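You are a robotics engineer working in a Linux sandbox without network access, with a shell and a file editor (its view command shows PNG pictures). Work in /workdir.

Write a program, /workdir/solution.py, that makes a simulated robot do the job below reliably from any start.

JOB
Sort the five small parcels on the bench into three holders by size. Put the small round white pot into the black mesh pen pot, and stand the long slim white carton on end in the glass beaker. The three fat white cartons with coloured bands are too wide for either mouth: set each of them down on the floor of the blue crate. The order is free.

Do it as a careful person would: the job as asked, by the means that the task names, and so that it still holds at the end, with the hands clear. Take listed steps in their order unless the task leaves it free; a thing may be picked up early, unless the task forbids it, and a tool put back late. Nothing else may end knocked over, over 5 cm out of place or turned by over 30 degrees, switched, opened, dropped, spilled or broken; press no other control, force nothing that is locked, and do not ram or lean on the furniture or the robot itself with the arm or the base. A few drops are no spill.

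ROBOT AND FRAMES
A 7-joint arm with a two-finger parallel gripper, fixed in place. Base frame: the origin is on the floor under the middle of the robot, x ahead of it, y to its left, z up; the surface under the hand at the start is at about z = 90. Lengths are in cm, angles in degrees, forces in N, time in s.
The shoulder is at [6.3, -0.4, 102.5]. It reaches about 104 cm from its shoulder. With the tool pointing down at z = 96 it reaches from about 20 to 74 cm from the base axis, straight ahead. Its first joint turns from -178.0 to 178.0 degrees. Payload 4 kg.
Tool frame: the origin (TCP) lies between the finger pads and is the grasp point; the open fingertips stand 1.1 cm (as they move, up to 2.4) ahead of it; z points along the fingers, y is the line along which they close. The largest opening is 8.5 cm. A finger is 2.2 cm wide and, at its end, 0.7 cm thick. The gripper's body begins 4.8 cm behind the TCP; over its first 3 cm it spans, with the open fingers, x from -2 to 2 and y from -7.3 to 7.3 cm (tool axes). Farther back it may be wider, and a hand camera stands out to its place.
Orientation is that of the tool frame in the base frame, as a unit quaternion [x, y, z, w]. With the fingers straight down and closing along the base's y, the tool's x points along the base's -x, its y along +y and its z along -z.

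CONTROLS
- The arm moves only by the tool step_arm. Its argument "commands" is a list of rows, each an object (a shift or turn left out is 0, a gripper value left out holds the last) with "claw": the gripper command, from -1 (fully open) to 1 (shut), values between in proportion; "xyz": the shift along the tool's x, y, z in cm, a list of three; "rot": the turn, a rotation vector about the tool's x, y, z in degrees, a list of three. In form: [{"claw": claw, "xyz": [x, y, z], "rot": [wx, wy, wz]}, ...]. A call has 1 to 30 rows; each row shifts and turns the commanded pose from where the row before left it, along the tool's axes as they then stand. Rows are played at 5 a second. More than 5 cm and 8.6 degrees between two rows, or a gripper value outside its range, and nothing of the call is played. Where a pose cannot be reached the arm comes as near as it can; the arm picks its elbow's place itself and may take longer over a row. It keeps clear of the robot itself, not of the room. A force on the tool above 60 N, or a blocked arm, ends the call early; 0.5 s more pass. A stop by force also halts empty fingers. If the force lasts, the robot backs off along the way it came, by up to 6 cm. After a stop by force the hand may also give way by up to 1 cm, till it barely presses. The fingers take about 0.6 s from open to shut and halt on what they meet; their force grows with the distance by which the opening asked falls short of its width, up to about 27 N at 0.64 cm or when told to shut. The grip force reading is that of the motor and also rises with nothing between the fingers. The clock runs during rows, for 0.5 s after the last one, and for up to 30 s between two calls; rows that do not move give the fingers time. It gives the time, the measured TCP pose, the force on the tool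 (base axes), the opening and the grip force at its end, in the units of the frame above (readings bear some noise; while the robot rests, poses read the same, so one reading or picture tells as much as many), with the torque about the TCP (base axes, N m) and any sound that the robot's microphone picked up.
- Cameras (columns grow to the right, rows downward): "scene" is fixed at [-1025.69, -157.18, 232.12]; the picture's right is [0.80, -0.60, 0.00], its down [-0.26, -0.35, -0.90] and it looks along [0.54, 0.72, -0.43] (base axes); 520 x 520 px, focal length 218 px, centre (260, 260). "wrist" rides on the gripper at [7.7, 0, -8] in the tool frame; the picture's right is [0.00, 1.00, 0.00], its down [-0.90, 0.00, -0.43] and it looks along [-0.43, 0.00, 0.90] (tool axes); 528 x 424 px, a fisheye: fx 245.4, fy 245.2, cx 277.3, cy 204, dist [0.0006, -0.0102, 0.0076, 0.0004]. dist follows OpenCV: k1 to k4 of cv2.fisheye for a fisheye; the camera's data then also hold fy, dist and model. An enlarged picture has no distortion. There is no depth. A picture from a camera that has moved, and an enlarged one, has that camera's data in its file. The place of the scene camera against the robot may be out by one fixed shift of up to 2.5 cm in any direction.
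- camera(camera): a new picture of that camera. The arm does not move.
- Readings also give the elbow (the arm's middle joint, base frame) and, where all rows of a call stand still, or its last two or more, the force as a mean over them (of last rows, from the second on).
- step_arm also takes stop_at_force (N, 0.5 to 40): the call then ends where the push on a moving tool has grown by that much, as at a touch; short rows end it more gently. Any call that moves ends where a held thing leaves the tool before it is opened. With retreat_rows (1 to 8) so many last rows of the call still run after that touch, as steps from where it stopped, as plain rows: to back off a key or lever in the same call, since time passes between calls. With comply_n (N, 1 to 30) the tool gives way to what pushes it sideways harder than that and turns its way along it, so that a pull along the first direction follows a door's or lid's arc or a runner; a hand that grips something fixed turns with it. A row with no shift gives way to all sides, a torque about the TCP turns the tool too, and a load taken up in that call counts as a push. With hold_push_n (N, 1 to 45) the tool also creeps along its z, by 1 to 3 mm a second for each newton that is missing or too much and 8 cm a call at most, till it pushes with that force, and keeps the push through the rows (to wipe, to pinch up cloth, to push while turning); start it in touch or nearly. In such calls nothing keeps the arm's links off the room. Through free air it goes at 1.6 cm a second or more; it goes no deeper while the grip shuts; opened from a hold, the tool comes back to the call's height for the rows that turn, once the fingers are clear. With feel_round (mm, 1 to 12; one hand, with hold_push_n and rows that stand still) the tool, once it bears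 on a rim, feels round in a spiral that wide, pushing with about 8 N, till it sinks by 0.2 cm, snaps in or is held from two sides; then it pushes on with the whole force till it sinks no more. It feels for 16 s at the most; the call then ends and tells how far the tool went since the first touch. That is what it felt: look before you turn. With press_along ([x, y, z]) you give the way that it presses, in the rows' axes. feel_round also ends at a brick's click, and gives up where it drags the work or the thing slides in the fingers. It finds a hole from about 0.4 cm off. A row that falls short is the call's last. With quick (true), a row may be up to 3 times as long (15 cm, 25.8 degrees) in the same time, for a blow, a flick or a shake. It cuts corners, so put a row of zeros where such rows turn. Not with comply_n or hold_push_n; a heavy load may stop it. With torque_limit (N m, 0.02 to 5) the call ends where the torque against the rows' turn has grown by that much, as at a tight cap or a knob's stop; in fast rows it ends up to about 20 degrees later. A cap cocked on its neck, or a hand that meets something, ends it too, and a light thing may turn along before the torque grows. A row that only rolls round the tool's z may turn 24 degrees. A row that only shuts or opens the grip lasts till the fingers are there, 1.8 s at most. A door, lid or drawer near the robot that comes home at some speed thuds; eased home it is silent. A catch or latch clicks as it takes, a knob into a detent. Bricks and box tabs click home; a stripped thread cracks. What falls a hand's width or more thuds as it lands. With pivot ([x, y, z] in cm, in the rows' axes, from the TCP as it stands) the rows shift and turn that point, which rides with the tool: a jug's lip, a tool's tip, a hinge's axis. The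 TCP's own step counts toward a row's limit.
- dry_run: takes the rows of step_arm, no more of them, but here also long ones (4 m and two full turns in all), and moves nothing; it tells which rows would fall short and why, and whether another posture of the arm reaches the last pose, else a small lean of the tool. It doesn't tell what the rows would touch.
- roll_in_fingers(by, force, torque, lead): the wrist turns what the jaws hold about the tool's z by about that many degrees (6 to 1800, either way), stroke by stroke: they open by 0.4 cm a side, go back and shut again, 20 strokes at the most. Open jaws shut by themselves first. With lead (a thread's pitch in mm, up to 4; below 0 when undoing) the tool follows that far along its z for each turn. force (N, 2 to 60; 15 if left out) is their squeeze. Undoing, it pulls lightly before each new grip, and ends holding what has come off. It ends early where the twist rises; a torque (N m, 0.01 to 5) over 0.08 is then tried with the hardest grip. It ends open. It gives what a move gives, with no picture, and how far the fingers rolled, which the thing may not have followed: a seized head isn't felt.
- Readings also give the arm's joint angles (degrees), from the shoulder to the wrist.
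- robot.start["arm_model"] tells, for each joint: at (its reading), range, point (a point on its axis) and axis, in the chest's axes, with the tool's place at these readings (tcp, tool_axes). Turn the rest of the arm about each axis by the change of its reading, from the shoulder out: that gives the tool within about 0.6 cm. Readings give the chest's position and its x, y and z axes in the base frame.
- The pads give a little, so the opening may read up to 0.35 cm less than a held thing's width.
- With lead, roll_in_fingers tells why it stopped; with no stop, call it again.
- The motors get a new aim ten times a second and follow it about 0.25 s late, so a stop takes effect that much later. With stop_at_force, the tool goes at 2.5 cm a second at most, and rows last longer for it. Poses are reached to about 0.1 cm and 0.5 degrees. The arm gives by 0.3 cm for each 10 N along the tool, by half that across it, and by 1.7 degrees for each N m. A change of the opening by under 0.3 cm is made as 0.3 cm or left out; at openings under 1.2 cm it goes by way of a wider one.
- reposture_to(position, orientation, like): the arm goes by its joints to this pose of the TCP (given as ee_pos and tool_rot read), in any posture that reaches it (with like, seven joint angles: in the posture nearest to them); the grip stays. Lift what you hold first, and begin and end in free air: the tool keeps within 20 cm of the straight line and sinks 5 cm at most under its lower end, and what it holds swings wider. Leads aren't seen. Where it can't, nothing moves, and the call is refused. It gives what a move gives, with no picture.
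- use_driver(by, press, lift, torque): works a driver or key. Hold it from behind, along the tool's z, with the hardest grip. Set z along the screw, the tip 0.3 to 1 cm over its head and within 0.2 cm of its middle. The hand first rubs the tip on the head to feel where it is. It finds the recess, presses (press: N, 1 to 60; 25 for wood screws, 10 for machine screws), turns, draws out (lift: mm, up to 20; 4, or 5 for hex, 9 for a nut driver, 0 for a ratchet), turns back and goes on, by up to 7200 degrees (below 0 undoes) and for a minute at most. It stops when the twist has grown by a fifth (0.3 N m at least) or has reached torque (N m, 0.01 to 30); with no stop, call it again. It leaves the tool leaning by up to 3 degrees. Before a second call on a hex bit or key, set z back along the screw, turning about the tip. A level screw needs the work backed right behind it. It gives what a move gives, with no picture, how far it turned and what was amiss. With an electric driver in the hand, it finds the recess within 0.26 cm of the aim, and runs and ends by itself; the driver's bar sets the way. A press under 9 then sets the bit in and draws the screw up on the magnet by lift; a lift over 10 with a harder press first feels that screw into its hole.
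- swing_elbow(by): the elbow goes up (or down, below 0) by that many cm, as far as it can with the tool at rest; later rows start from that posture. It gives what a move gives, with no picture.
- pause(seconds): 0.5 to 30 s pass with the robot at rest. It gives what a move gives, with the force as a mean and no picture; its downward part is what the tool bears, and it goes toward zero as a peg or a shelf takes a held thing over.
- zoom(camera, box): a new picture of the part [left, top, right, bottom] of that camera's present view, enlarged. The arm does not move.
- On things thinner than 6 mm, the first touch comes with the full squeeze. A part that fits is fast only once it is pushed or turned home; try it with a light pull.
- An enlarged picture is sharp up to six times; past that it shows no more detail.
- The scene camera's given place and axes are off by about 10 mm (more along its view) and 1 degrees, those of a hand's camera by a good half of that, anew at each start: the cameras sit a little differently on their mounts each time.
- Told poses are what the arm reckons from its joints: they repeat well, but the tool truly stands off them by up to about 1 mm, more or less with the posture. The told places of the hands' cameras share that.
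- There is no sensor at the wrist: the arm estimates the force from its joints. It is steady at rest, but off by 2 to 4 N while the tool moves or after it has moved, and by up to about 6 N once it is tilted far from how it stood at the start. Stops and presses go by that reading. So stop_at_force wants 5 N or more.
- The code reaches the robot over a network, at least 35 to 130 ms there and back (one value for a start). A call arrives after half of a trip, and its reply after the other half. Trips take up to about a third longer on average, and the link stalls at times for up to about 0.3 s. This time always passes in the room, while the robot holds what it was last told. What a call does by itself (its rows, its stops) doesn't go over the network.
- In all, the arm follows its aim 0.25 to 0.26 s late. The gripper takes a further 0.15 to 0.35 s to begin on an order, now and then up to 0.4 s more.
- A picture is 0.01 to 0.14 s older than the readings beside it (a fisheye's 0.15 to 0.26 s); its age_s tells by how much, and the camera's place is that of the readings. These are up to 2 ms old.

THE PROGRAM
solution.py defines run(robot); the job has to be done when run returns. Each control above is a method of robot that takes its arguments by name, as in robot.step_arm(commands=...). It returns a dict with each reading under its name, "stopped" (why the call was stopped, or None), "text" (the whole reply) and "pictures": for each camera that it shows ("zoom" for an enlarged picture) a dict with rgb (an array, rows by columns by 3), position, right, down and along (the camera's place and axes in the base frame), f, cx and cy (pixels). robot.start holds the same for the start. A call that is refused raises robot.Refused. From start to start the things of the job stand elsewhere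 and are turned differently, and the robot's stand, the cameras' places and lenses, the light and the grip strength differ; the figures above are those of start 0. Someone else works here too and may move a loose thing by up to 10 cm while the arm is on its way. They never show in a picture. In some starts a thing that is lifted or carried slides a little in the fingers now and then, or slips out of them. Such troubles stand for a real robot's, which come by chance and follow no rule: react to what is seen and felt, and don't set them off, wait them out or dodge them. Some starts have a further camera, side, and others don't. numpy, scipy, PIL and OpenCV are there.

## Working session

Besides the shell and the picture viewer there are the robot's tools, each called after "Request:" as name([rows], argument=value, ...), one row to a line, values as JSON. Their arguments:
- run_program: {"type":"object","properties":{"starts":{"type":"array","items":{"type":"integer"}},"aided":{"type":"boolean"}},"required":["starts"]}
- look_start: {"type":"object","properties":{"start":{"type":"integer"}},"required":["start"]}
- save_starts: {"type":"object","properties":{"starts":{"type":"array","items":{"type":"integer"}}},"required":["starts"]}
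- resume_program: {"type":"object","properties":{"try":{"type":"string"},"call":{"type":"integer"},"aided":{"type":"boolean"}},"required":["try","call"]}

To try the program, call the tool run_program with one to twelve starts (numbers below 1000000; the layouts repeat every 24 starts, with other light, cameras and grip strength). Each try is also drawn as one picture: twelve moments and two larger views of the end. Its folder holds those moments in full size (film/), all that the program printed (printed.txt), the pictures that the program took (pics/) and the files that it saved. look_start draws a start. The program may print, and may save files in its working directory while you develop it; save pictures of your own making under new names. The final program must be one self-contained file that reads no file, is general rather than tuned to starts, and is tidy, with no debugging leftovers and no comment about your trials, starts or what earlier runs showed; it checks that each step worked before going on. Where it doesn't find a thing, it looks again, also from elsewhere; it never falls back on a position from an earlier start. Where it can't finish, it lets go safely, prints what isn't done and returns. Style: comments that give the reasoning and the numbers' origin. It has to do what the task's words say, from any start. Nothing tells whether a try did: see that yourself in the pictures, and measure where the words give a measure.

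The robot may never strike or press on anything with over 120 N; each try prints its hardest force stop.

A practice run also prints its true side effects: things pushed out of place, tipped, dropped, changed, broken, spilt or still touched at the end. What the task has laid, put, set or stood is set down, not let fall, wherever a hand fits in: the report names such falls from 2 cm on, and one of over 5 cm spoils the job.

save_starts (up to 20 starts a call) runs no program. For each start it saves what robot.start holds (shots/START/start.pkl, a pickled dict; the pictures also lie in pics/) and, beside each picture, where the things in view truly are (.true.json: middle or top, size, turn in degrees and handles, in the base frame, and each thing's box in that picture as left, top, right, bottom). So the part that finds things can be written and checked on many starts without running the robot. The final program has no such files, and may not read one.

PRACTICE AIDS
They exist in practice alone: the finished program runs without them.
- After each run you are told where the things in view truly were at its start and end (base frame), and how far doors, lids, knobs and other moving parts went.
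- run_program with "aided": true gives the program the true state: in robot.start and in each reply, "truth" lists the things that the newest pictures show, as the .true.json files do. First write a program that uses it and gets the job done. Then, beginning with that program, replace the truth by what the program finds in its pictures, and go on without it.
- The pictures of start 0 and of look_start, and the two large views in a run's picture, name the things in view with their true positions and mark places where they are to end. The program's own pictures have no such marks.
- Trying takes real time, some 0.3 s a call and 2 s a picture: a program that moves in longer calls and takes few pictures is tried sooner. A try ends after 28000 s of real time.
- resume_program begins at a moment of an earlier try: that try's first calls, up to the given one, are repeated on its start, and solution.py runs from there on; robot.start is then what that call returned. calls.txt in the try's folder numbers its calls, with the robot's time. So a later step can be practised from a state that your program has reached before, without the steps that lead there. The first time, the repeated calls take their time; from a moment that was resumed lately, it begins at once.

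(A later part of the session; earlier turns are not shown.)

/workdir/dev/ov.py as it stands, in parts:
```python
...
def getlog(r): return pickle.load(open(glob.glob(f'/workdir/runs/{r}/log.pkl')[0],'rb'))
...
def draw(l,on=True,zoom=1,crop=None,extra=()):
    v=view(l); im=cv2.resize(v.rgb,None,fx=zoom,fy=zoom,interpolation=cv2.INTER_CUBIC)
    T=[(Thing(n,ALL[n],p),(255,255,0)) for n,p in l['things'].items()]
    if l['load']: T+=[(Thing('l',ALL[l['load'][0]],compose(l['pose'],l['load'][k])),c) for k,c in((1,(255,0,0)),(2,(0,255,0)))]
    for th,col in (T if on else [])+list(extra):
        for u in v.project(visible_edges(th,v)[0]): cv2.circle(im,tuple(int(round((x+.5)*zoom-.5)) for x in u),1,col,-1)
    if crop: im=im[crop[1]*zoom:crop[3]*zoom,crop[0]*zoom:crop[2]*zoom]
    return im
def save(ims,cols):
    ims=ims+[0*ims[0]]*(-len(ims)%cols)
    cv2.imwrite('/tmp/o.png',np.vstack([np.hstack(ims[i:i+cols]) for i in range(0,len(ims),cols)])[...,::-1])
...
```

```bash
cd /workdir && sed -n 420,480p dev/d_see.py; cat dev/e_plan.py
```

```text
        rays = view.rays(uv) @ view.tool[0]
        points = np.tile(carry(inverse(view.tool), view.eye), (len(uv), 1))
        for _ in range(30):
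            points += rays * load.distance(points)[:, None].clip(0, 5)
        on = load.distance(points) < 0.02
        self.marks = carry(inverse(load.pose), points[on])
        self.shades = [sample(relief, uv[on]) for relief in view.relief] if on.sum() > 200 else None

    def moved(self, motion):
        R = turn([0, motion[2], 0])
        return self.first.at(compose((R, self.pad - R @ self.pad + [motion[0], 0, motion[1]]), self.first.pose))

    def scores(self, view, motion, slides, blurred):
        """Edge fit and likeness of the print (each up to about 1) for slides from a motion."""
        held = self.moved(motion)
        held = held.at(compose(view.tool, held.pose))
        offsets = slides @ view.tool[0].T[[0, 2]]
        points, along, weights = visible_edges(held, view)
        fit = edge_support(view, points, along, weights, offsets) / max(weights.sum(), 0.5)
        if not self.shades:
            return fit, fit
        step = 3 if blurred else 1
        uv = view.project(carry(held.pose, self.marks[::step]) + offsets[:, None])
        free = sample(view.free, uv)
        a, b = self.shades[blurred][::step] * free, sample(view.relief[blurred], uv) * free
        return fit, (a * b).sum(1) / np.sqrt((a * a).sum(1) * (b * b).sum(1) + 1e-3) * np.minimum(1, 2 * free.mean(1))

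    def search(self, view, centre, counts, steps, blurred=False):
        """For each swing on a grid round a motion, the best slide: (score, likeness, motion), best first."""
        slides = steps[0] * np.array(list(itertools.product(range(-counts[0], counts[0] + 1), repeat=2)))
        found = []
        for swing in steps[1] * np.arange(-counts[1], counts[1] + 1):
            motions = centre + np.column_stack([slides, np.full(len(slides), swing)])
            fit, likeness = self.scores(view, centre + [0, 0, swing], slides, blurred)
            # Of motions that look alike, the one nearest to the last counts most.
            scores = fit + 3 * likeness - np.abs(motions - self.motion) @ [0.25, 0.25, 0.01] * (0.3 if self.shades else 1.5)
            found.append((scores.max(), likeness[scores.argmax()], motions[scores.argmax()]))
        return sorted(found, key=lambda entry: -entry[0])

    def settle(self, view, motion):
        for steps in ((0.12, 3), (0.06, 1.5), (0.03, 0.75)):
            best = self.search(view, motion, (2, 2), steps)[0]
            motion = best[2]
        return best

    def update(self, view):
        """Bring the load's pose up to date; known tells whether the picture bore any pose out."""
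        best = self.settle(view, self.motion)
        if best[1] < (0.85 if self.shades else 0.5):
            rough = self.search(view, np.array([0, 1.0, 0]), (14, 10), (0.2, 6), blurred=True)
            rivals = [self.settle(view, motion) for _, _, motion in rough[:5]]
            best = max([best] + [r for r in rivals if self.moved(r[2]).distance(self.pad) < 1.0], key=lambda r: r[0])
        self.known = best[1] > (0.55 if self.shades else 0.33)
        if self.known:
            self.motion, self.load = best[2], self.moved(best[2])
        self.last = best

    @property
    def loose(self):
        """Whether the pads have lost over half of their hold on the load."""
        return self.load.distance(self.pad) > 0.5 * self.first.distance(self.pad) + 0.2


# ---------------------------------------------------------------- planning

SAFE_HEIGHT = BENCH + 12.5   # clear of every loose thing (the beaker is 11 high), wherever it is moved
SNUG = 0.2                   # least room for the fingers: sight and arm are each good to about 0.1
RELEASE = 0.35               # inside a cup the jaws open only this much wider than their load
GREATEST_FALL = 4.5          # in a cup too narrow for the hand; a fall over 5 would spoil the job


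class Room:
    """What the hand, its load and the forearm have to keep clear of."""

    def __init__(self, linkage, things):
        self.linkage, self.things = linkage, list(things)
        # Posts and a board begin just behind the instrument's back, a bottle 20 to the left of the crate.
        self.back = min([t.place[0] + 19 for t in self.things if t.shape is INSTRUMENT], default=np.inf)
        self.left = min([t.place[1] + 35 for t in self.things if t.shape is CRATE], default=np.inf)

    def without(self, *names):
        return Room(self.linkage, [t for t in self.things if t.name not in names])

    def balls(self, pose, width, load):
        centres, radii = hand_balls(round(width, 1))
        if load:
            centres, radii = np.vstack([centres, load.skin]), np.append(radii, np.zeros(len(load.skin)))
        return carry(pose, centres), radii

    def lowest(self, pose, width, load=None):
        centres, radii = self.balls(pose, width, load)
        return (centres[:, 2] - radii).min()

    def clearance(self, pose, width, load=None):
        """The least gap, counted up to 3; negative if something is touched or the pose is out of reach."""
        q = self.linkage.solve(pose)
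        if q is None:
            return -1.0
        centres, radii = self.balls(pose, width, load)
        # The forearm is 4.5 thick, and the arm may hold its elbow a little aside.
        forearm = np.linspace(pose[1] - self.linkage.hand * pose[0][:, 2], self.linkage.elbow(q), 6)
        centres, radii = np.vstack([centres, forearm]), np.append(radii, np.linspace(6, 9, 6))
        gap = min(3.0, (centres[:, 2] - radii)[radii > 0].min() - BENCH,
                  ([self.back, self.left] - centres[:, :2] - radii[:, None]).min())
        for thing in self.things:
            near = np.linalg.norm(centres - thing.place, axis=1) - radii < np.linalg.norm(thing.shape.half) + 3
            if near.any():
                # The instrument's outline is only known to some millimetres.
                gap = min(gap, (thing.distance(centres[near]) - radii[near]).min() - 0.7 * (thing.shape is INSTRUMENT))
        return gap

    def descent(self, pose, width, load, over):
        """The way straight down to a pose, as (pose to start from, least gap); None if it is barred.

        It starts at the safe height, or, at the end of the reach, at least with everything above over.
        """
        if self.linkage.posture(pose) is None:
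            return None
        lowest = self.lowest(pose, width, load)
        for height in np.linspace(max(SAFE_HEIGHT, over), over, 4):
            hover = lifted(pose, height - lowest)
            if self.linkage.posture(hover) is not None:
                gap = 3.0
                for rise in np.linspace(0, height - lowest, 8):
                    gap = min(gap, self.clearance(lifted(pose, rise), width, load))
                    if gap < 0.5 * SNUG:
                        return None
                return hover, gap
        return None

    def route(self, start, goal, width, load):
        """Legs (lists of poses) from one posture to another: straight by the joints, or up and round."""
        linkage = self.linkage
        ends = [linkage.pose(q) for q in (start, goal)]
        gap = min([1.6] + [self.clearance(pose, width, load) for pose in ends]) - 0.1

        def detours(q, pose):
            raised = [linkage.posture(lifted(pose, height)) for height in (3, 7, 14)]
            tucked = np.array([q[0], -10, 75, q[3] / 2, 85, q[5]])     # hand high and near the base
            return [q] + [r for r in raised if r is not None] + [q + s * (tucked - q) for s in (0.15, 0.3, 0.6, 1)]

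        def leg(a, b):
            poses = [linkage.pose(q) for q in np.linspace(a, b, int(np.abs(b - a).max() / 2.5) + 2)]
            if any(self.clearance(pose, width, load) < gap for pose in poses):
                return np.inf, poses
            # Ways below the safe height count for more, since things may have been moved.
            sag = np.array([max(0, SAFE_HEIGHT - 0.5 - self.lowest(pose, width, load)) for pose in poses[1:]])
            steps = np.array([rows_needed(p, q) for p, q in zip(poses, poses[1:])])
            return (steps * (1 + 3 * sag)).sum() + 3, poses

        def stub(a, b):
            return (0.0, []) if a is b else leg(a, b)

        outs = [(q, *stub(start, q)) for q in detours(start, ends[0])]
        ins = [(q, *stub(q, goal)) for q in detours(goal, ends[1])]
        best_cost, best = np.inf, None
        for (a, cost_a, out), (b, cost_b, into) in sorted(itertools.product(outs, ins), key=lambda p: p[0][1] + p[1][1]):
            if cost_a + cost_b + rows_needed(linkage.pose(a), linkage.pose(b)) + 3 < best_cost:
                cost, middle = leg(a, b)
                if cost_a + cost + cost_b < best_cost:
                    best_cost, best = cost_a + cost + cost_b, [poses for poses in (out, middle, into) if poses]
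        return best


class Grip:
    """A way to hold a thing, laid out for the thing as it is to stand when it is set down.

    stance turns the thing's own axes to that standing frame. There the jaws close along y, the
    tool leans toward +x, and the middle of the fingertips lies ahead of the thing's axis and
    depth under its top.
    """

    def __init__(self, thing, stance, lean, roll, ahead, depth, cost=0.0):
        half = thing.shape.extent(stance)
        by_cap = thing.shape is POT and stance[2, 2] > 0.5 and depth < CAP_HEIGHT
        self.stance, self.cost = stance, cost
        self.width = 2 * (POT.steps[1][0] if by_cap else half[1])
        R = aim(lean, 0, roll)
        tcp = np.array([ahead, 0, half[2] - depth]) - fingertip(self.width) * R[:, 2]
        self.load = thing.at(inverse((stance.T @ R, stance.T @ tcp)))      # the thing in the tool frame
        self.form = lean, roll, round(ahead, 1), depth, round(self.width, 1), round(half[2], 1)

    def tool(self, thing):
        return compose(thing.pose, inverse(self.load.pose))


def level_grips(thing):
    """Grips from above on a thing that keeps its present side up. Leaning extends the reach."""
    # Up to 3.6 the fingers are thin enough to pass between neighbours.
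    depth = min(3.6, 0.65 * (thing.top - thing.bottom))
    base = turn(-bearing(max(thing.pose[0].T, key=lambda axis: np.hypot(*axis[:2]))) * UP) @ thing.pose[0]
    for yaw, lean, shift in itertools.product(range(0, 360, 90), (0, 12, 24, 36), (0, -1.5, 1.5)):
        stance = turn(yaw * UP) @ base
        half = thing.shape.extent(stance)
        if 2 * half[1] < WIDEST - 0.4 and abs(shift) < half[0] - 1.5:
            sink = depth - 0.8 * np.sin(np.radians(lean))
            ahead = shift + 0.5 * sink * np.tan(np.radians(lean))
            yield Grip(thing, stance, lean, 0, ahead, sink, lean / 24 + abs(shift) + 4 * (half[1] > 3.5))


def righting_grips(thing):
    """Grips that give a tipped thing a quarter turn toward upright: the tool leans one way, then the other."""
    turns = [np.eye(3)] if thing.pose[0][2, 2] > -0.5 else [turn([0, 90, 0]), turn([0, -90, 0])]
    yaws = range(0, 360, 90) if thing.pose[0][2, 2] > -0.5 else (0, 180)
    spins = range(0, 360, 30) if thing.shape.is_round and thing.pose[0][2, 2] < -0.5 else (0,)
    for R, yaw, spin, lean, roll in itertools.product(turns, yaws, spins, (45, 35, 55), (0, 180)):
        stance = turn(yaw * UP) @ R @ turn(spin * UP)
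        half = thing.shape.extent(stance)
        # The fingertips reach 3 past both faces of the near corner, which then just clears the finger links.
        yield Grip(thing, stance, lean, roll, min(0, 3 - half[0]), min(3, half[2]), 2 + abs(lean - 45) / 15)


def slim_grips(thing):
    """Grips on one end of the slim carton, so that little of the hand has to enter the beaker.

    A lying carton is taken with the tool leaning by 90 degrees less the lean over the beaker.
    """
    for end, side, lean, roll in itertools.product((-90, 90), range(0, 360, 90), (0, 12, *range(25, 56, 5)), (0, 180)):
        stance = turn(side * UP) @ turn([end, 0, 0])
        yield Grip(thing, stance, lean, roll, min(lean / 60, 0.5), 1.6, abs(lean - 40) / 15 if lean > 12 else 0)


def pot_grips(thing):
    """Grips on the pot's cap, with the pads' lowest corner (1.1 off their middle) just over its shoulder."""
    for yaw, lean, roll in itertools.product(range(0, 360, 15), range(0, 56, 5), (0, 180)):
        if roll == 0 or thing.pose[0][2, 2] < 0.5:
            depth = CAP_HEIGHT - 0.3 - 1.1 * np.sin(np.radians(lean))
            yield Grip(thing, turn(yaw * UP), lean, roll, min(lean / 60, 0.5), depth, lean / 30)


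def final_grips(thing):
    """The grips by which a parcel can go straight to its holder."""
    if thing.shape is FAT:
        return level_grips(thing) if thing.upright else righting_grips(thing) if thing.pose[0][2, 2] > -0.5 else []
    return slim_grips(thing) if thing.shape is SLIM else pot_grips(thing)


Move = collections.namedtuple("Move", "cost pose hover opening fall", defaults=(0.0,))


def strain(linkage, pose):
    """A small cost for postures far from the arm's easy middle."""
    q = linkage.solve(pose)
    return (q[3] / 90) ** 2 + (q[5] / 170) ** 2 + max(0, 30 - q[2]) / 30


def plan_pick(room, thing, grip):
    """The way down to a grip with the widest opening that the neighbours allow."""
    pose = grip.tool(thing)
    if abs(pose[0][2, 1]) > 0.05 or pose[0][2, 2] > -0.4:      # jaws level, fingers downward
        return None
    moves = []
    for spare in (2.4, 1.7, 1.0):
        opening = min(grip.width + spare, WIDEST)
        way = room.descent(pose, opening, None, thing.top + 1.5)
        if way and way[1] > SNUG - 0.05:
            moves.append(Move(0.6 / min(way[1], 1.0) + strain(room.linkage, pose), pose, way[0], opening))
            if way[1] > 0.7:
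                break
    return min(moves, key=lambda move: move.cost, default=None)


def plan_set_down(room, load, grip, spots, yaws, over):
    """The best way to stand the load on one of some spots (x, y, height of the floor)."""
    half = load.shape.extent(grip.stance)
    opening = min(grip.width + 1.4, WIDEST)
    options = []
    for spot, (yaw, cost) in itertools.product(spots, yaws):
        pose = compose((turn(yaw * UP) @ grip.stance, spot + half[2] * UP), inverse(load.pose))
        if room.linkage.posture(pose) is not None:
            options.append((cost + strain(room.linkage, pose), pose))
    best = None
    for cost, pose in sorted(options, key=lambda option: option[0]):
        if best and cost > best.cost:
            break
        # The gaps are judged from 1 cm up, where the floor itself no longer counts.
        way = room.descent(lifted(pose, 1.0), opening, load, over)
        if way and way[1] > 0.6 and room.clearance(pose, opening) > 0.3:
            move = Move(cost + 3 * (1 - min(way[1], 1)) + (way[0][1][2] - pose[1][2] < SAFE_HEIGHT - BENCH - 1), pose, way[0], opening)
            best = min(best or move, move, key=lambda m: m.cost)
    return best


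def onto_bench(spots, yaws):
    """A planner that stands a load on the bench, at one of some spots and turns."""
    return functools.partial(plan_set_down, spots=spots, yaws=[(yaw, 0) for yaw in yaws], over=BENCH + 4)


def plan_crate(room, load, grip, crate):
    """Six spots leave room for the fingers round each carton, however it is turned; the rest are spares."""
    yaw = bearing(crate.pose[0][:, 0])
    yaws = [(yaw + a, 0.7 * (a % 90 > 0)) for a in range(0, 360, 45)]
    floor = HOLDER_FLOOR - CRATE.half[2]
    for xs, ys in (((-5.8, 5.8), (-10.8, 0, 10.8)), ((-6.5, -3, 0, 3, 6.5), np.linspace(-11.5, 11.5, 7))):
        spots = carry(crate.pose, np.array([(x, y, floor) for x in xs for y in ys]))
        move = plan_set_down(room, load, grip, spots, yaws, crate.top + 1.5)
        if move:
            return move
    return None


def plan_cup(room, load, grip, cup):
    """Lower the load as far into a cup as the fingers fit, with room to open them.

    Leaning fingers go deeper if the load is moved away from the side that they come from.
    """
    opening = grip.width + RELEASE
    half = load.shape.extent(grip.stance)
    stand = (BENCH + HOLDER_FLOOR + half[2]) * UP
    centres, radii = hand_balls(round(opening, 1))
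    probe = cup.at((np.eye(3), cup.place * UP))
    entries = []
    for tilt, shift in itertools.product((0, -5, 5, -10, 10), np.arange(-0.4, 1.1, 0.2)):
        pose = compose((turn([0, tilt, 0]) @ grip.stance, stand + [shift, 0, 0]), inverse(load.pose))
        # The load itself should pass the rim with more to spare than the fingers.
        if np.hypot(*carry(pose, load.skin)[:, :2].T).max() > cup.shape.bore - 0.65:
            continue
        falls = np.arange(GREATEST_FALL, 0.05, -0.1)
        hand = carry(pose, centres[centres[:, 2] > -9]) + falls[:, None, None] * UP
        fits = np.cumprod((probe.distance(hand) - radii[centres[:, 2] > -9]).min(1) > SNUG) > 0
        if fits[0]:
            fall = falls[fits][-1]
            entries.append((2 * fall + abs(tilt) / 3 + 0.4 * abs(shift), lifted(pose, fall), fall, tilt))
    # For each tilt only the deepest entry is worth trying from all sides.
    entries = {tilt: (cost, pose, fall) for cost, pose, fall, tilt in sorted(entries, key=lambda e: -e[0])}
    best, others = None, room.without(cup.name)
    for (cost, entry, fall), yaw in itertools.product(entries.values(), range(0, 360, 10)):
        pose = compose((turn(yaw * UP), cup.place * [1, 1, 0]), entry)
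        if room.linkage.posture(pose) is not None and (not best or cost + strain(room.linkage, pose) < best.cost):
            way = others.descent(pose, opening, load, cup.top + 1.0)
            if way and way[1] > 0.5:
                move = Move(cost + strain(room.linkage, pose) + 1.5 / min(way[1], 1.5), pose, way[0], opening, fall)
                best = min(best or move, move, key=lambda m: m.cost)
    return best


Transfer = collections.namedtuple("Transfer", "cost grip pick put plan_put")


def plan_transfer(room, thing, grips, plan_put):
    """The cheapest grip that can be both taken and put down, or None."""
    puts, best_cost, best = {}, np.inf, None
    for grip in sorted(grips, key=lambda grip: grip.cost):
        if grip.cost > best_cost or puts.get(grip.form, True) is None:
            continue
        pick = plan_pick(room, thing, grip)
        if pick:
            if grip.form not in puts:
                puts[grip.form] = plan_put(room.without(thing.name), grip.load, grip)
            put = puts[grip.form]
            if put and grip.cost + pick.cost + put.cost < best_cost:
                best_cost = grip.cost + pick.cost + put.cost
                best = Transfer(best_cost, grip, pick, put, plan_put)
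    return best
```

```bash
cd /workdir && cat dev/f_job.py
```

```text
# ---------------------------------------------------------------- the job

FAT_NAMES = ["first fat carton", "second fat carton", "third fat carton"]
# In the order in which they are sought: the dark pen pot, found first, cannot be mistaken for the beaker.
SHAPES = {"pen pot": PEN_POT, **dict.fromkeys(FAT_NAMES, FAT), "beaker": BEAKER, "slim carton": SLIM, "pot": POT}
GOALS = {**dict.fromkeys(FAT_NAMES, "crate"), "pot": "pen pot", "slim carton": "beaker"}
# The other ways in which a parcel can come to rest after a fall, as turns from the usual one.
TIPPED = {FAT: [(180, 0, 0), (90, 0, 0), (0, 90, 0)], SLIM: [(0, 90, 0), (90, 0, 0)], POT: [(180, 0, 0), (90, 0, 0)]}
WORK_AREA = (12, -42), (104, 80)
# Viewpoints (TCP, lean, azimuth) that cover the bench within reach and keep off the instrument's corner of it.
SURVEY = [((33, 0, 127), 22, 0), ((29, 26, 128), 28, 48), ((48, 12, 127), 30, 10),
          ((71, 0, 125), 38, 0), ((54, -14, 121), 25, -15), ((30, -10, 118), 15, -20)]
GUARD = 10.0     # N; the force reading wanders by up to 6 N while the arm moves
SQUEEZE = 0.55   # asking for this much less than a parcel's width gives 14 to 22 N; cartons crush at about 30
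MOVED = 0.8      # a thing found this far from its place in the map has been moved, not misjudged


class Trouble(Exception):
    """A step did not work. The job takes stock and tries again."""


class Job:
    def __init__(self, robot):
        self.robot, self.arm = robot, Arm(robot)
        self.linkage = self.arm.linkage
        self.mount = np.zeros(6)
        self.things = {}          # the map: all that stands on the bench or in the crate
        self.missing = {}         # things to be looked for, and where each was last
        self.in_cups = set()
        self.landmarks = []       # where things stood at first; all between them is bench
        self.load = None          # what the fingers hold, in the tool frame ...
        self.transfer = None      # ... the plan for it ...
        self.gripped = None       # ... and the view of it when the fingers had just closed

    @property
    def room(self):
        return Room(self.linkage, self.things.values())

    def others(self, name):
        return [thing for thing in self.things.values() if thing.name != name]

    def carried(self):
        return self.load.at(compose(self.arm.pose, self.load.pose))

    # ------------------------------------------------------------ moving

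    def posture(self):
        q = self.linkage.solve(self.arm.pose)
        if q is None:
            return self.arm.joints[[0, 1, 3, 4, 5, 6]]
        q[5] += 360 * round((self.arm.joints[6] - q[5]) / 360)
        return q

    def holds(self, grip):
        """Empty jaws close to the opening asked; on a parcel they halt within 0.15 of its width."""
        return -0.6 * SQUEEZE < self.arm.width - grip.width < 0.6

    def rest(self):
        self.arm.rest()
        if self.load and not self.holds(self.transfer.grip):
            lost, self.load = self.carried(), None
            self.missing[lost.name] = lost.place
            raise Trouble(f"the {lost.name} slipped out")

    def move(self, path, speed, **options):
        """Follow a path; False if the arm was stopped, and trouble if that was by losing the load."""
        arrived = self.arm.follow(path, speed, **options)
        if not arrived:
            self.rest()
        return arrived

    def travel(self, pose):
        """Go to a pose in free air."""
        if rows_needed(self.arm.pose, pose) < 0.6:
            legs = [[pose]]
        else:
            legs = self.room.route(self.posture(), self.linkage.solve(pose), self.arm.width, self.load)
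        if not legs:
            raise Trouble("there is no free way")
        for leg in legs:
            if not self.move(leg, 4.5):
                raise Trouble("the arm was stopped on its way")

    def lower(self, pose):
        """Go down to a pose, giving up at a touch; returns how far above it the hand ended."""
        self.move([pose], 0.6, stop_at_force=GUARD)
        return self.arm.pose[1][2] - pose[1][2]

    def rise(self):
        """Straight up to the safe height, or as near it as the arm reaches."""
        need = SAFE_HEIGHT - self.room.lowest(self.arm.pose, self.arm.width, self.load)
        for height in np.arange(need, 0.3, -0.5):
            pose = lifted(self.arm.pose, height)
            if self.linkage.posture(pose) is not None:
                if not self.move([pose], 1.5):
                    raise Trouble("the arm was stopped while it rose")
                return

    # ------------------------------------------------------------ looking

    def look(self):
        """A view from where the hand is. It also brings the load's pose up to date."""
        self.rest()               # a picture is up to 0.26 s older than the readings
        picture = self.robot.camera(camera="wrist")["pictures"]["wrist"]
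        view = View(picture, self.arm.pose, self.arm.width, self.mount)
        if not self.load:
            return view
        pad = np.array([0, 0, fingertip(self.arm.width) - 0.7])
        self.load = (self.load.shape is not POT and follow_print(self.transfer.grip.load, pad, self.gripped, view)
                     or follow_outline(self.load, pad, view))
        return View(picture, self.arm.pose, self.arm.width, self.mount, self.carried())

    def look_down(self, spot, height):
        """A view from as nearly straight above a spot as the arm can get."""
        azimuth = bearing(spot - self.linkage.shoulder)
        room, width = self.room, self.arm.width
        for back, aside, lean in itertools.product((0, 3, 6, 12, 20), (0, -25, 25), (25, 15, 35, 5, 45)):
            R = aim(lean, azimuth + aside)
            pose = R, np.append(spot[:2], BENCH + height) - back * heading(azimuth + aside) - R @ LENS
            if (self.linkage.posture(pose) is not None and room.clearance(pose, width, self.load) > 1.5
                    and room.lowest(pose, width, self.load) > SAFE_HEIGHT):
                self.travel(pose)
                break
        return self.look()

    def survey(self, attempt=0):
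        """Views of the whole bench; each further attempt looks from somewhat different places."""
        views = []
        for place, lean, azimuth in SURVEY:
            shift, roll = [((0, 0, 0), 0), ((-3, -4, -2), 25), ((-4, 2, 1), -25)][attempt]
            self.travel((aim(lean, azimuth, roll), np.add(place, shift)))
            views.append(self.look())
        return views

    def first_survey(self):
        """Look over the whole bench, and find the camera's true place from those views."""
        views = [View(self.robot.start["pictures"]["wrist"], self.arm.pose, self.arm.width)]
        # This view is rolled against the others, or a shift of the camera would look like one of the bench.
        pose = aim(0, 0, 90 if self.arm.joints[6] < 0 else -90), np.array([38.0, 6.0, 122.0])
        like = np.insert(self.linkage.solve(pose), 2, 0.0)
        self.arm.note(self.robot.reposture_to(position=pose[1].tolist(), like=like.tolist(),
                                              orientation=Rotation.from_matrix(pose[0]).as_quat().tolist()))
        views.append(self.look())
        for attempt in range(3):
            views += self.survey(attempt)
            self.mount, support = calibrate(views)
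            self.chart(views)
            if support > 60 and len(self.things) == len(SHAPES) + 2:
                break
        self.landmarks = [thing.place[:2] for thing in self.things.values()]

    def chart(self, views):
        """Check the whole map against a survey, and add to it what is missing."""
        self.track(views, list(self.things))
        for name, find in (("instrument", find_instrument), ("crate", find_crate)):
            if name not in self.things:
                thing = find(views)
                if thing.fit > LEAST_FIT[thing.shape]:
                    self.things[name] = thing
                    self.missing.pop(name, None)
        for name in SHAPES:
            if name not in self.things and name not in self.in_cups and not (self.load and self.load.name == name):
                self.seek(name, views, *WORK_AREA)

    def seek(self, name, views, low, high):
        """Put a thing on the map at the place between two corners that suits it best, if any does."""
        shape = SHAPES[name]
        tilts = [(0, 0, 0)] + (TIPPED.get(shape, []) if self.landmarks else [])
        found = search([resting(name, shape, tilt) for tilt in tilts], views, self.others(name), low, high)
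        if found:
            self.things[name] = the_right_way_up(found[0], views) if shape is FAT and self.landmarks else found[0]
            self.missing.pop(name, None)

    def track(self, views, names):
        """Bring things up to date that the views show. Those that are gone become missing."""
        for name in names:
            old, others = self.things[name], self.others(name)
            new = refine(old, views, others)
            if new.seen < 0.4:
                continue
            if new.fit < 0.75 * old.fit and name in SHAPES:
                # A thing that was moved a little can still lie on some of its old edges.
                rivals = search([old.at((old.pose[0], old.place * UP))], views, others, old.place - 14, old.place + 14)
                new = next((rival for rival in rivals if rival.fit > new.fit + 0.1 and rival.seen > 0.4), new)
            if new.fit > 0.75 * LEAST_FIT[new.shape]:
                self.things[name] = new
            elif name != "instrument":
                self.missing[name] = self.things.pop(name).place

    def check_round(self, spot):
        """Look at the things round a spot; it is trouble if any has left its place."""
        near = {name: thing for name, thing in self.things.items()
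                if name != "instrument" and thing.distance(np.append(spot[:2], BENCH + 0.3)) < 13}
        self.track([self.look()], near)
        for name, thing in near.items():
            if name in self.missing or np.linalg.norm(self.things[name].place - thing.place) > MOVED:
                raise Trouble(f"the {name} is not where it was")

    def find_missing(self):
        """Look for each missing thing round its last place, then in its cup, then over the whole bench."""
        if not self.load:
            self.arm.open_to(WIDEST)
        for name, place in list(self.missing.items()):
            if name in SHAPES:
                # From three sides, so that the side faces of a tipped carton show as well.
                azimuth = bearing(place - self.linkage.shoulder)
                views = [self.look_down(place + 11 * heading(azimuth + side), 33) for side in (110, 0, -110)]
                self.track(views, [n for n, t in self.things.items() if np.linalg.norm(t.place - place) < 25])
                self.seek(name, views, place - 22, place + 22)
            if name in self.missing and GOALS.get(name, "crate") != "crate" and not self.load:
                self.check_cup(name)
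        for attempt in range(3):
            if self.missing:
                self.chart(self.survey(attempt))
        for name in list(self.missing):
            print(f"The {name} cannot be found.")
            del self.missing[name]

    def check_cup(self, name):
        """Look into a parcel's cup from above, and note the parcel as sorted if it stands there."""
        if GOALS[name] not in self.things:
            return
        views = [self.look_down(self.things[GOALS[name]].place, 27)]
        self.track(views, [GOALS[name]])
        if GOALS[name] in self.things:
            stand = resting(name, SHAPES[name], (90, 0, 0) if name == "slim carton" else (0, 0, 0), BENCH + HOLDER_FLOOR)
            stand = stand.at((stand.pose[0], stand.place + self.things[GOALS[name]].place * [1, 1, 0]))
            found = refine(stand, views, reach=1.5, swing=46)
            if found.fit > 0.36 and (shade(found, views) or 0) > 0.55:
                self.in_cups.add(name)
                self.missing.pop(name, None)
            self.last = found, shade(found, views)

    # ------------------------------------------------------------ deciding

    def is_done(self, name):
        if GOALS[name] != "crate":
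            return name in self.in_cups
        thing, crate = self.things.get(name), self.things.get("crate")
        return bool(thing and crate and thing.upright and inside(thing, crate))

    def into_holder(self, room, load, grip):
        holder = self.things.get(GOALS[load.name])
        return holder and (plan_crate if holder.shape is CRATE else plan_cup)(room, load, grip, holder)

    def free_spots(self, name, near):
        """A few places on the bench with room round them, within easy reach and not far from a point."""
        hull = cv2.convexHull(np.array(self.landmarks, np.float32))
        grid = np.array([(x, y, BENCH) for x in range(20, 90, 3) for y in range(-30, 60, 3)
                         if cv2.pointPolygonTest(hull, (x, y), True) > 2])
        gaps = np.min([block_distance(np.abs((grid - t.place) @ t.pose[0]) - t.shape.half) for t in self.others(name)], 0)
        reach = np.linalg.norm((grid - self.linkage.shoulder)[:, :2], axis=1)
        costs = np.maximum(0, 13 - gaps) + 0.2 * np.abs(reach - 50) + 0.1 * np.linalg.norm(grid - near, axis=1)
        spots = []
        for spot in grid[np.argsort(costs)]:
            if len(spots) < 4 and all(np.linalg.norm(spot - other) > 8 for other in spots):
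                spots.append(spot)
        return spots

    def plan_progress(self, room, thing):
        """A transfer into the holder, or else one that turns a tipped parcel toward upright on the bench."""
        transfer = plan_transfer(room, thing, final_grips(thing), self.into_holder)
        if transfer or thing.upright or thing.shape is SLIM:
            return transfer
        onto = onto_bench(self.free_spots(thing.name, thing.place), range(0, 360, 30))
        return plan_transfer(room, thing, righting_grips(thing), onto)

    def plan_shift(self, thing):
        """A transfer to a place on the bench from which the parcel can be taken as it has to be."""
        for spot, yaw in itertools.product(self.free_spots(thing.name, thing.place), range(0, 360, 45)):
            transfer = plan_transfer(self.room, thing, level_grips(thing), onto_bench([spot], [yaw]))
            if transfer:
                laid = thing.at(compose(transfer.put.pose, transfer.grip.load.pose))
                if self.plan_progress(Room(self.linkage, self.others(thing.name) + [laid]), laid):
                    return transfer
        return None

    def choose(self):
        """The easiest transfer among those left. Fat cartons go first, since that clears the bench."""
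        left = [self.things[name] for name, holder in GOALS.items()
                if name in self.things and holder in self.things and not self.is_done(name)]
        for plan in (lambda thing: self.plan_progress(self.room, thing), self.plan_shift):
            for shape in (FAT, POT, SLIM):
                transfers = [t for t in (plan(thing) for thing in left if thing.shape is shape) if t]
                if transfers:
                    return min(transfers, key=lambda transfer: transfer.cost)
        return None

    # ------------------------------------------------------------ handling

    def fetch(self, transfer):
        """Take a parcel up, looking at it again from the safe height and from just above it."""
        grip, pick, name = transfer.grip, transfer.pick, transfer.grip.load.name
        self.arm.open_to(pick.opening)
        self.travel(pick.hover)
        for last in (False, True):
            self.check_round(self.things[name].place)
            pick = plan_pick(self.room, self.things[name], grip)
            if not pick:
                raise Trouble(f"there is no room for the fingers at the {name}")
            if abs(pick.opening - self.arm.width) > 0.3:
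                self.arm.open_to(pick.opening)
            above = lifted(pick.pose, self.things[name].top + 1.5 - self.room.lowest(pick.pose, pick.opening))
            if self.lower(above) > 0.5 or last and self.lower(pick.pose) > 0.4:
                raise Trouble(f"the fingers met something at the {name}")
        self.arm.open_to(grip.width - SQUEEZE)
        self.gripped = self.look()
        if not self.holds(grip):
            self.arm.open_to(pick.opening)
            self.missing[name] = self.things.pop(name).place
            raise Trouble(f"the fingers missed the {name}")
        del self.things[name]
        self.load, self.transfer = grip.load, transfer
        self.rise()

    def plan_put(self):
        """How to put the load down as it now sits in the fingers: as planned, or else anywhere on the bench."""
        room, grip = self.room, self.transfer.grip
        put = self.transfer.plan_put(room, self.load, grip)
        if not put:
            onto = onto_bench(self.free_spots(self.load.name, self.arm.pose[1]), range(0, 360, 30))
            self.transfer = self.transfer._replace(plan_put=onto)
            put = onto(room, self.load, grip)
        if not put:
            raise Trouble(f"there is no way to put the {self.load.name} down")
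        return put

    def beside(self, hover, cup, view):
        """A pose near the hover over a cup, and on the way to it, from which the load does not hide the cup."""
        room, options = self.room, [(0.0, hover)]
        for distance, side in itertools.product((0, 4, 7), range(0, 360, 45)):
            pose = hover[0], hover[1] + distance * heading(side)
            if self.linkage.posture(pose) is not None and room.clearance(pose, self.arm.width, self.load) > 1.5:
                detour = distance + np.linalg.norm(pose[1] - self.arm.pose[1]) - np.linalg.norm(hover[1] - self.arm.pose[1])
                shown = visible_edges(cup, view.imagined_at(pose))[2].sum()
                options.append((shown - 0.01 * (distance + detour), pose))
        return max(options, key=lambda option: option[0])[1]

    def deliver(self):
        """Carry the load to its place, look again at both, set it down, and see that it stands there."""
        name = self.load.name
        view = self.look()
        put = self.plan_put()
        to_cup = self.transfer.plan_put == self.into_holder and GOALS[name] != "crate"
        self.travel(self.beside(put.hover, self.things[GOALS[name]], view) if to_cup else put.hover)
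        for _ in range(3):
            self.check_round(carry(put.pose, self.load.place))
            put = self.plan_put()
            arrived = rows_needed(self.arm.pose, put.hover) < 0.4
            self.travel(put.hover)
            if arrived:
                break
        if self.lower(put.pose) > 0.5:
            raise Trouble(f"the {name} met something on its way down")
        placed, self.load = self.carried(), None
        self.missing[name] = placed.place      # until it is seen in its place
        self.arm.open_to(put.opening)
        self.rise()
        if put.fall:
            self.check_cup(name)
        else:
            level = turn(bearing(placed.pose[0] @ self.transfer.grip.stance[0]) * UP) @ self.transfer.grip.stance
            self.things[name] = on_floor(Thing(name, placed.shape, (level, placed.place), fit=0.8), self.others(name))
            del self.missing[name]
            views = [self.look()]
            self.track(views, [name])
            if name in self.things and placed.shape is FAT:
                self.things[name] = the_right_way_up(self.things[name], views)

    def work(self):
        self.first_survey()
        checked = False
        for _ in range(60):
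            try:
                self.rise()
                if self.missing:
                    self.find_missing()
                elif self.load:
                    self.deliver()
                elif transfer := self.choose():
                    checked = False
                    self.fetch(transfer)
                elif checked:
                    return
                else:
                    # A last look over everything also leaves the hand high and clear.
                    self.arm.open_to(WIDEST)
                    self.chart(self.survey())
                    checked = True
            except Trouble as trouble:
                print(f"Trying again: {trouble}.")


def run(robot):
    job = Job(robot)
    job.work()
    left = [name for name in GOALS if not job.is_done(name)]
    print("Not done: " + ", ".join(left) if left else "All five parcels are sorted.")
```

```bash
cd /workdir && cat dev/z_log.py dev/ov.py dev/t_hold.py dev/mk.sh
```

```text
# ================= development harness =================
import pickle, time, builtins
_F = open('trace.txt', 'w')
def print(*a):
    builtins.print(*a, file=_F, flush=True)
    if str(a[0]).startswith(('Trying', 'Not', 'All', 'The ')): builtins.print(*a)
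np.set_printoptions(precision=2, suppress=True, linewidth=200)
_TN = {'lens tissue box': FAT, 'sealing ring box': FAT, 'syringe filter box': FAT, 'tube cap box': SLIM, 'weighing pot': POT, 'pen pot': PEN_POT, 'beaker': BEAKER, 'incoming sample crate': CRATE, 'spare detector': INSTRUMENT}
_LOG = []; _TRUTH = {}
class _Spy:
    def __init__(s, r): s.r = r; s.start = r.start; s.Refused = r.Refused; s.t = 0
    def __getattr__(s, k):
        f = getattr(s.r, k)
        def g(**a):
            o = f(**a); s.t = o.get('t', s.t)
            for t in o.get('truth', []):
                if 'centre' in t:
                    old = _TRUTH.get(t['name'])
                    if old and t['name'] in _TN and np.linalg.norm(np.subtract(old['centre'], t['centre'])) > .15 and not (_JOB.load and _JOB.load.shape is _TN[t['name']]):
                        print('      TRUTH', t['name'], old['centre'], old.get('yaw'), '->', t['centre'], t.get('yaw'), t.get('foot_top_z'))
                    _TRUTH[t['name']] = t
            if k == 'camera': s.pic = o['pictures']['wrist']
            if o.get('stopped'): print('      STOP', k, o['stopped'][:150], o.get('ee_pos'), o.get('force'), o.get('gripper_width'))
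            for line in o.get('text', '').split('\n'):
                if 'sound' in line.lower() or 'hear' in line.lower(): print('      SOUND', line[:150])
            return o
        return g
def _err(t):
    c = [np.array(v['centre']) for k, v in _TRUTH.items() if _TN.get(k) is t.shape]
    return min((t.place - x for x in c), key=np.linalg.norm) if c else None
def _wrap(name, after):
    f = getattr(Job, name)
    def g(self, *a, **k):
        before = dict(self.things); t0 = time.time()
        r = f(self, *a, **k); after(self, r, a, before, time.time() - t0); return r
    setattr(Job, name, g)
def _map(self, r, a, before, dt):
    for n in before:
        if n not in self.things: print('   gone', n)
    for n, t in self.things.items():
        if before.get(n) is not t: print(f'   {n}: {t.place} fit {t.fit:.2f} seen {t.seen:.1f} err {_err(t)} up {t.pose[0][2]}')
def _look(self, v, a, before, dt):
    _LOG.append(dict(t=self.robot.t, pic=self.robot.pic, pose=self.arm.pose, width=self.arm.width, joints=self.arm.joints, mount=self.mount, truth=dict(_TRUTH),
                     things={n: t.pose for n, t in self.things.items()}, load=self.load and (self.load.name, self.load.pose, self.transfer.grip.load.pose)))
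    print(f'  look {len(_LOG) - 1} t={self.robot.t:.0f} at {self.arm.pose[1]} j {self.arm.joints.round()} w {self.arm.width}')
    if self.load: _gauge(self, 0, 0, 0, 0)
def _gauge(self, r, a, before, dt):
    n = self.transfer.grip.load.pose
    print(f'   load fit {self.load.fit:.2f} seen {self.load.seen:.2f} shift {self.load.place - n[1]} turn {turn_of(self.load.pose[0] @ n[0].T)} err {_err(self.carried())} tilt {[v.get("tilt") for k, v in _TRUTH.items() if _TN.get(k) is self.load.shape]}')
_wrap('plan_put', lambda s, r, a, b, dt: print(f'  plan_put {r.pose[1]} fall {r.fall:.1f} cost {r.cost:.1f} {dt:.1f}s')); _wrap('track', _map); _wrap('seek', _map); _wrap('look', _look)
_wrap('chart', lambda s, r, a, b, dt: print('  chart %.1fs' % dt, [(n, t.place, round(t.fit, 2), _err(t)) for n, t in s.things.items() if n in ('crate', 'instrument')]))
_wrap('first_survey', lambda s, r, a, b, dt: print('mount', s.mount))
_wrap('choose', lambda s, r, a, b, dt: print('CHOOSE %.1fs' % dt, r and (r.grip.load.name, [float(x) for x in r.grip.form], float(round(r.cost, 1)), float(round(r.pick.opening, 1)), 'holder' if r.plan_put == s.into_holder else 'bench')))
_wrap('lower', lambda s, r, a, b, dt: print(f'  lower to {a[0][1]} short {r:.2f} off {s.arm.pose[1] - a[0][1]} F {s.arm.reply["force"]}'))
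_wrap('check_cup', lambda s, r, a, b, dt: print('  in cup', a, s.in_cups, s.last[0].fit, s.last[0].seen, _err(s.last[0]), s.last[1]))
_fp = follow_print
def follow_print(*a):
    r = _fp(*a)
    if not r: print('   no print')
    return r
_open = Arm.open_to
def _o(self, w):
    held = _JOB._held if hasattr(_JOB, '_held') else None
    _open(self, w); print(f'  open_to {w:.2f} -> {self.width} f {self.reply["finger_force"]}')
Arm.open_to = _o
_init = Job.__init__
def _i(self, robot):
    global _JOB; _JOB = self; _init(self, robot)
Job.__init__ = _i
_run = run
def run(robot):
    spy = _Spy(robot)
    try: _run(spy)
    finally:
        print('end t', spy.t); pickle.dump(_LOG, open('log.pkl', 'wb'))
import sys,pickle,glob
for f in('a_head','b_arm','c_shapes','d_see','e_plan','f_job'): exec(open(f'/workdir/dev/{f}.py').read())
np.set_printoptions(precision=2,suppress=True,linewidth=180)
ALL={**SHAPES,'crate':CRATE,'instrument':INSTRUMENT}
def getlog(r): return pickle.load(open(glob.glob(f'/workdir/runs/{r}/log.pkl')[0],'rb'))
def view(l): return View(l['pic'],l['pose'],l['width'],l['mount'])
def draw(l,on=True,zoom=1,crop=None,extra=()):
    v=view(l); im=cv2.resize(v.rgb,None,fx=zoom,fy=zoom,interpolation=cv2.INTER_CUBIC)
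    T=[(Thing(n,ALL[n],p),(255,255,0)) for n,p in l['things'].items()]
    if l['load']: T+=[(Thing('l',ALL[l['load'][0]],compose(l['pose'],l['load'][k])),c) for k,c in((1,(255,0,0)),(2,(0,255,0)))]
    for th,col in (T if on else [])+list(extra):
        for u in v.project(visible_edges(th,v)[0]): cv2.circle(im,tuple(int(round((x+.5)*zoom-.5)) for x in u),1,col,-1)
    if crop: im=im[crop[1]*zoom:crop[3]*zoom,crop[0]*zoom:crop[2]*zoom]
    return im
def save(ims,cols):
    ims=ims+[0*ims[0]]*(-len(ims)%cols)
    cv2.imwrite('/tmp/o.png',np.vstack([np.hstack(ims[i:i+cols]) for i in range(0,len(ims),cols)])[...,::-1])
if __name__=='__main__':
    log=getlog(sys.argv[1]); mode=sys.argv[2]; idx=list(map(int,sys.argv[3:]))
    if mode=='z': save([draw(log[i],True,2,(140,70,410,370)) for i in idx],min(3,len(idx)))
    else: save([draw(log[i],mode=='o') for i in idx],min(3,len(idx)))
exec(open('/workdir/dev/ov.py').read().split("if __name__")[0])
import time
TN = {'lens tissue box': FAT, 'sealing ring box': FAT, 'syringe filter box': FAT, 'tube cap box': SLIM, 'weighing pot': POT}
for r in sys.argv[1:]:
    log=getlog(r); h=None; print(r)
    for i,l in enumerate(log):
        if not l['load']: h=None; continue
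        sh=ALL[l['load'][0]]
        if h is None or h.first.name!=l['load'][0]:
            h=Hold(Thing(l['load'][0],sh,l['load'][2]),view(log[i-1])); print(' ',l['load'][0],len(h.marks),bool(h.shades))
        t0=time.time(); h.update(view(l)); c=h.load.at(compose(l['pose'],h.load.pose))
        tr=min((v for k,v in l['truth'].items() if TN.get(k) is sh),key=lambda v:np.linalg.norm(c.place-v['centre']))
        print('    ',i,'like %.2f'%h.last[1],h.motion,'err',c.place-tr['centre'],'tilt %.0f'%np.degrees(np.arccos(c.pose[0][2,2].clip(-1,1))),tr['tilt'],'' if h.known else 'UNKNOWN','LOOSE' if h.loose else '','%.1fs'%(time.time()-t0))
cd /workdir; cat dev/a_head.py dev/b_arm.py dev/c_shapes.py dev/d_see.py dev/e_plan.py dev/f_job.py $1 > solution.py; python3 -c "import ast;ast.parse(open('solution.py').read())"
```

```bash
cd /workdir && export OMP_NUM_THREADS=1 OPENBLAS_NUM_THREADS=1 && python3 dev/t_hold.py 012_start0 012_start2
```

```text
012_start0
  third fat carton 700 True
     11 like 0.89 [ 0.   -0.06 -0.75] err [ 0.1  -0.01 -0.  ] tilt 1 0   0.1s
     12 like 0.39 [ 0.   -0.06 -0.75] err [0.04 0.11 0.01] tilt 1 0 UNKNOWN  0.6s
  second fat carton 700 True
     17 like 0.98 [0. 0. 0.] err [0.   0.   0.03] tilt 0 0   0.0s
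     18 like 0.90 [-0.5   0.66 -2.25] err [ 0.01 -0.54 -0.2 ] tilt 2 0   0.6s
  first fat carton 700 True
     23 like 0.98 [-0.09  0.03 -0.75] err [-0.02 -0.04  0.02] tilt 1 0   0.0s
     24 like 0.94 [-0.21  0.09  0.  ] err [ 0.05 -0.13 -0.08] tilt 0 1   0.0s
  pot 0 False
     29 like 0.73 [ 0.06 -0.18  0.  ] err [0.05 0.01 0.1 ] tilt 0 0   0.0s
     30 like 0.64 [ 0.3  -0.36 -1.5 ] err [0.06 0.05 0.34] tilt 1 0   0.0s
     31 like 0.89 [ 0.36 -0.45 -4.5 ] err [-0.02 -0.04  0.47] tilt 3 2   0.0s
  slim carton 700 True
     36 like 0.85 [ 0.24  0.45 39.75] err [ 0.03 -0.24 -0.03] tilt 40 40   0.6s
     37 like 0.68 [-0.41  1.35 34.5 ] err [-0.17 -0.02 -1.72] tilt 128 135  LOOSE 0.5s
     38 like 0.66 [-0.53  1.44 33.75] err [-0.18 -0.03 -1.96] tilt 130 138  LOOSE 0.6s
  slim carton 700 True
     46 like 0.77 [-0.08 -0.11 -7.5 ] err [ 0.18 -0.23  0.5 ] tilt 90 90   0.5s
     47 like 0.86 [0.04 0.19 1.5 ] err [ 0.24 -0.03 -0.12] tilt 90 90   0.0s
     48 like 0.88 [-0.02  0.19  0.75] err [ 0.11  0.01 -0.14] tilt 90 90   0.0s
012_start2
  second fat carton 700 True
     10 like 0.98 [ 0.   -0.03  0.  ] err [0.14 0.15 0.1 ] tilt 0 0   0.0s
     11 like 0.56 [ 1.08 -0.57  5.25] err [0.04 1.44 0.69] tilt 5 0   0.6s
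  first fat carton 700 True
     16 like 0.99 [0.   0.03 0.  ] err [0.11 0.09 0.06] tilt 0 0   0.0s
     17 like 0.06 [0.   0.03 0.  ] err [-0.01  0.18  0.12] tilt 0 0 UNKNOWN  0.5s
  third fat carton 700 True
     24 like 0.94 [ 0.09 -0.06  0.  ] err [ 0.16 -0.04  0.17] tilt 0 0   0.0s
     25 like 0.29 [ 0.09 -0.06  0.  ] err [-0.04  0.09  0.17] tilt 1 1 UNKNOWN  0.5s
  pot 0 False
     30 like 0.59 [ 0.12  0.   -0.75] err [ 0.08 -0.01  0.09] tilt 1 0   0.0s
     31 like 0.62 [ 0.12  0.15 -0.75] err [ 0.1   0.14 -0.03] tilt 0 1   0.0s
     32 like 0.65 [ 0.18  0.09 -0.75] err [ 0.14  0.09 -0.  ] tilt 0 1   0.0s
  slim carton 700 True
     37 like 0.94 [0.06 0.24 9.  ] err [ 0.16  0.17 -0.43] tilt 9 3   0.0s
     38 like 0.70 [-0.2   0.49  4.5 ] err [ 0.19  0.03 -0.19] tilt 90 90   0.5s
     39 like 0.67 [-0.14  0.49  6.  ] err [ 0.3   0.02 -0.2 ] tilt 88 86   0.5s
```

```bash
cd /workdir && export OMP_NUM_THREADS=1 OPENBLAS_NUM_THREADS=1 && python3 - <<'E'
exec(open('/workdir/dev/ov.py').read().split("if __name__")[0])
log=getlog('012_start2')
save([draw(log[i],False,2,(140,100,410,400)) for i in (15,16,17,36,37,38)],3)
E
```

```text
(no output)
```

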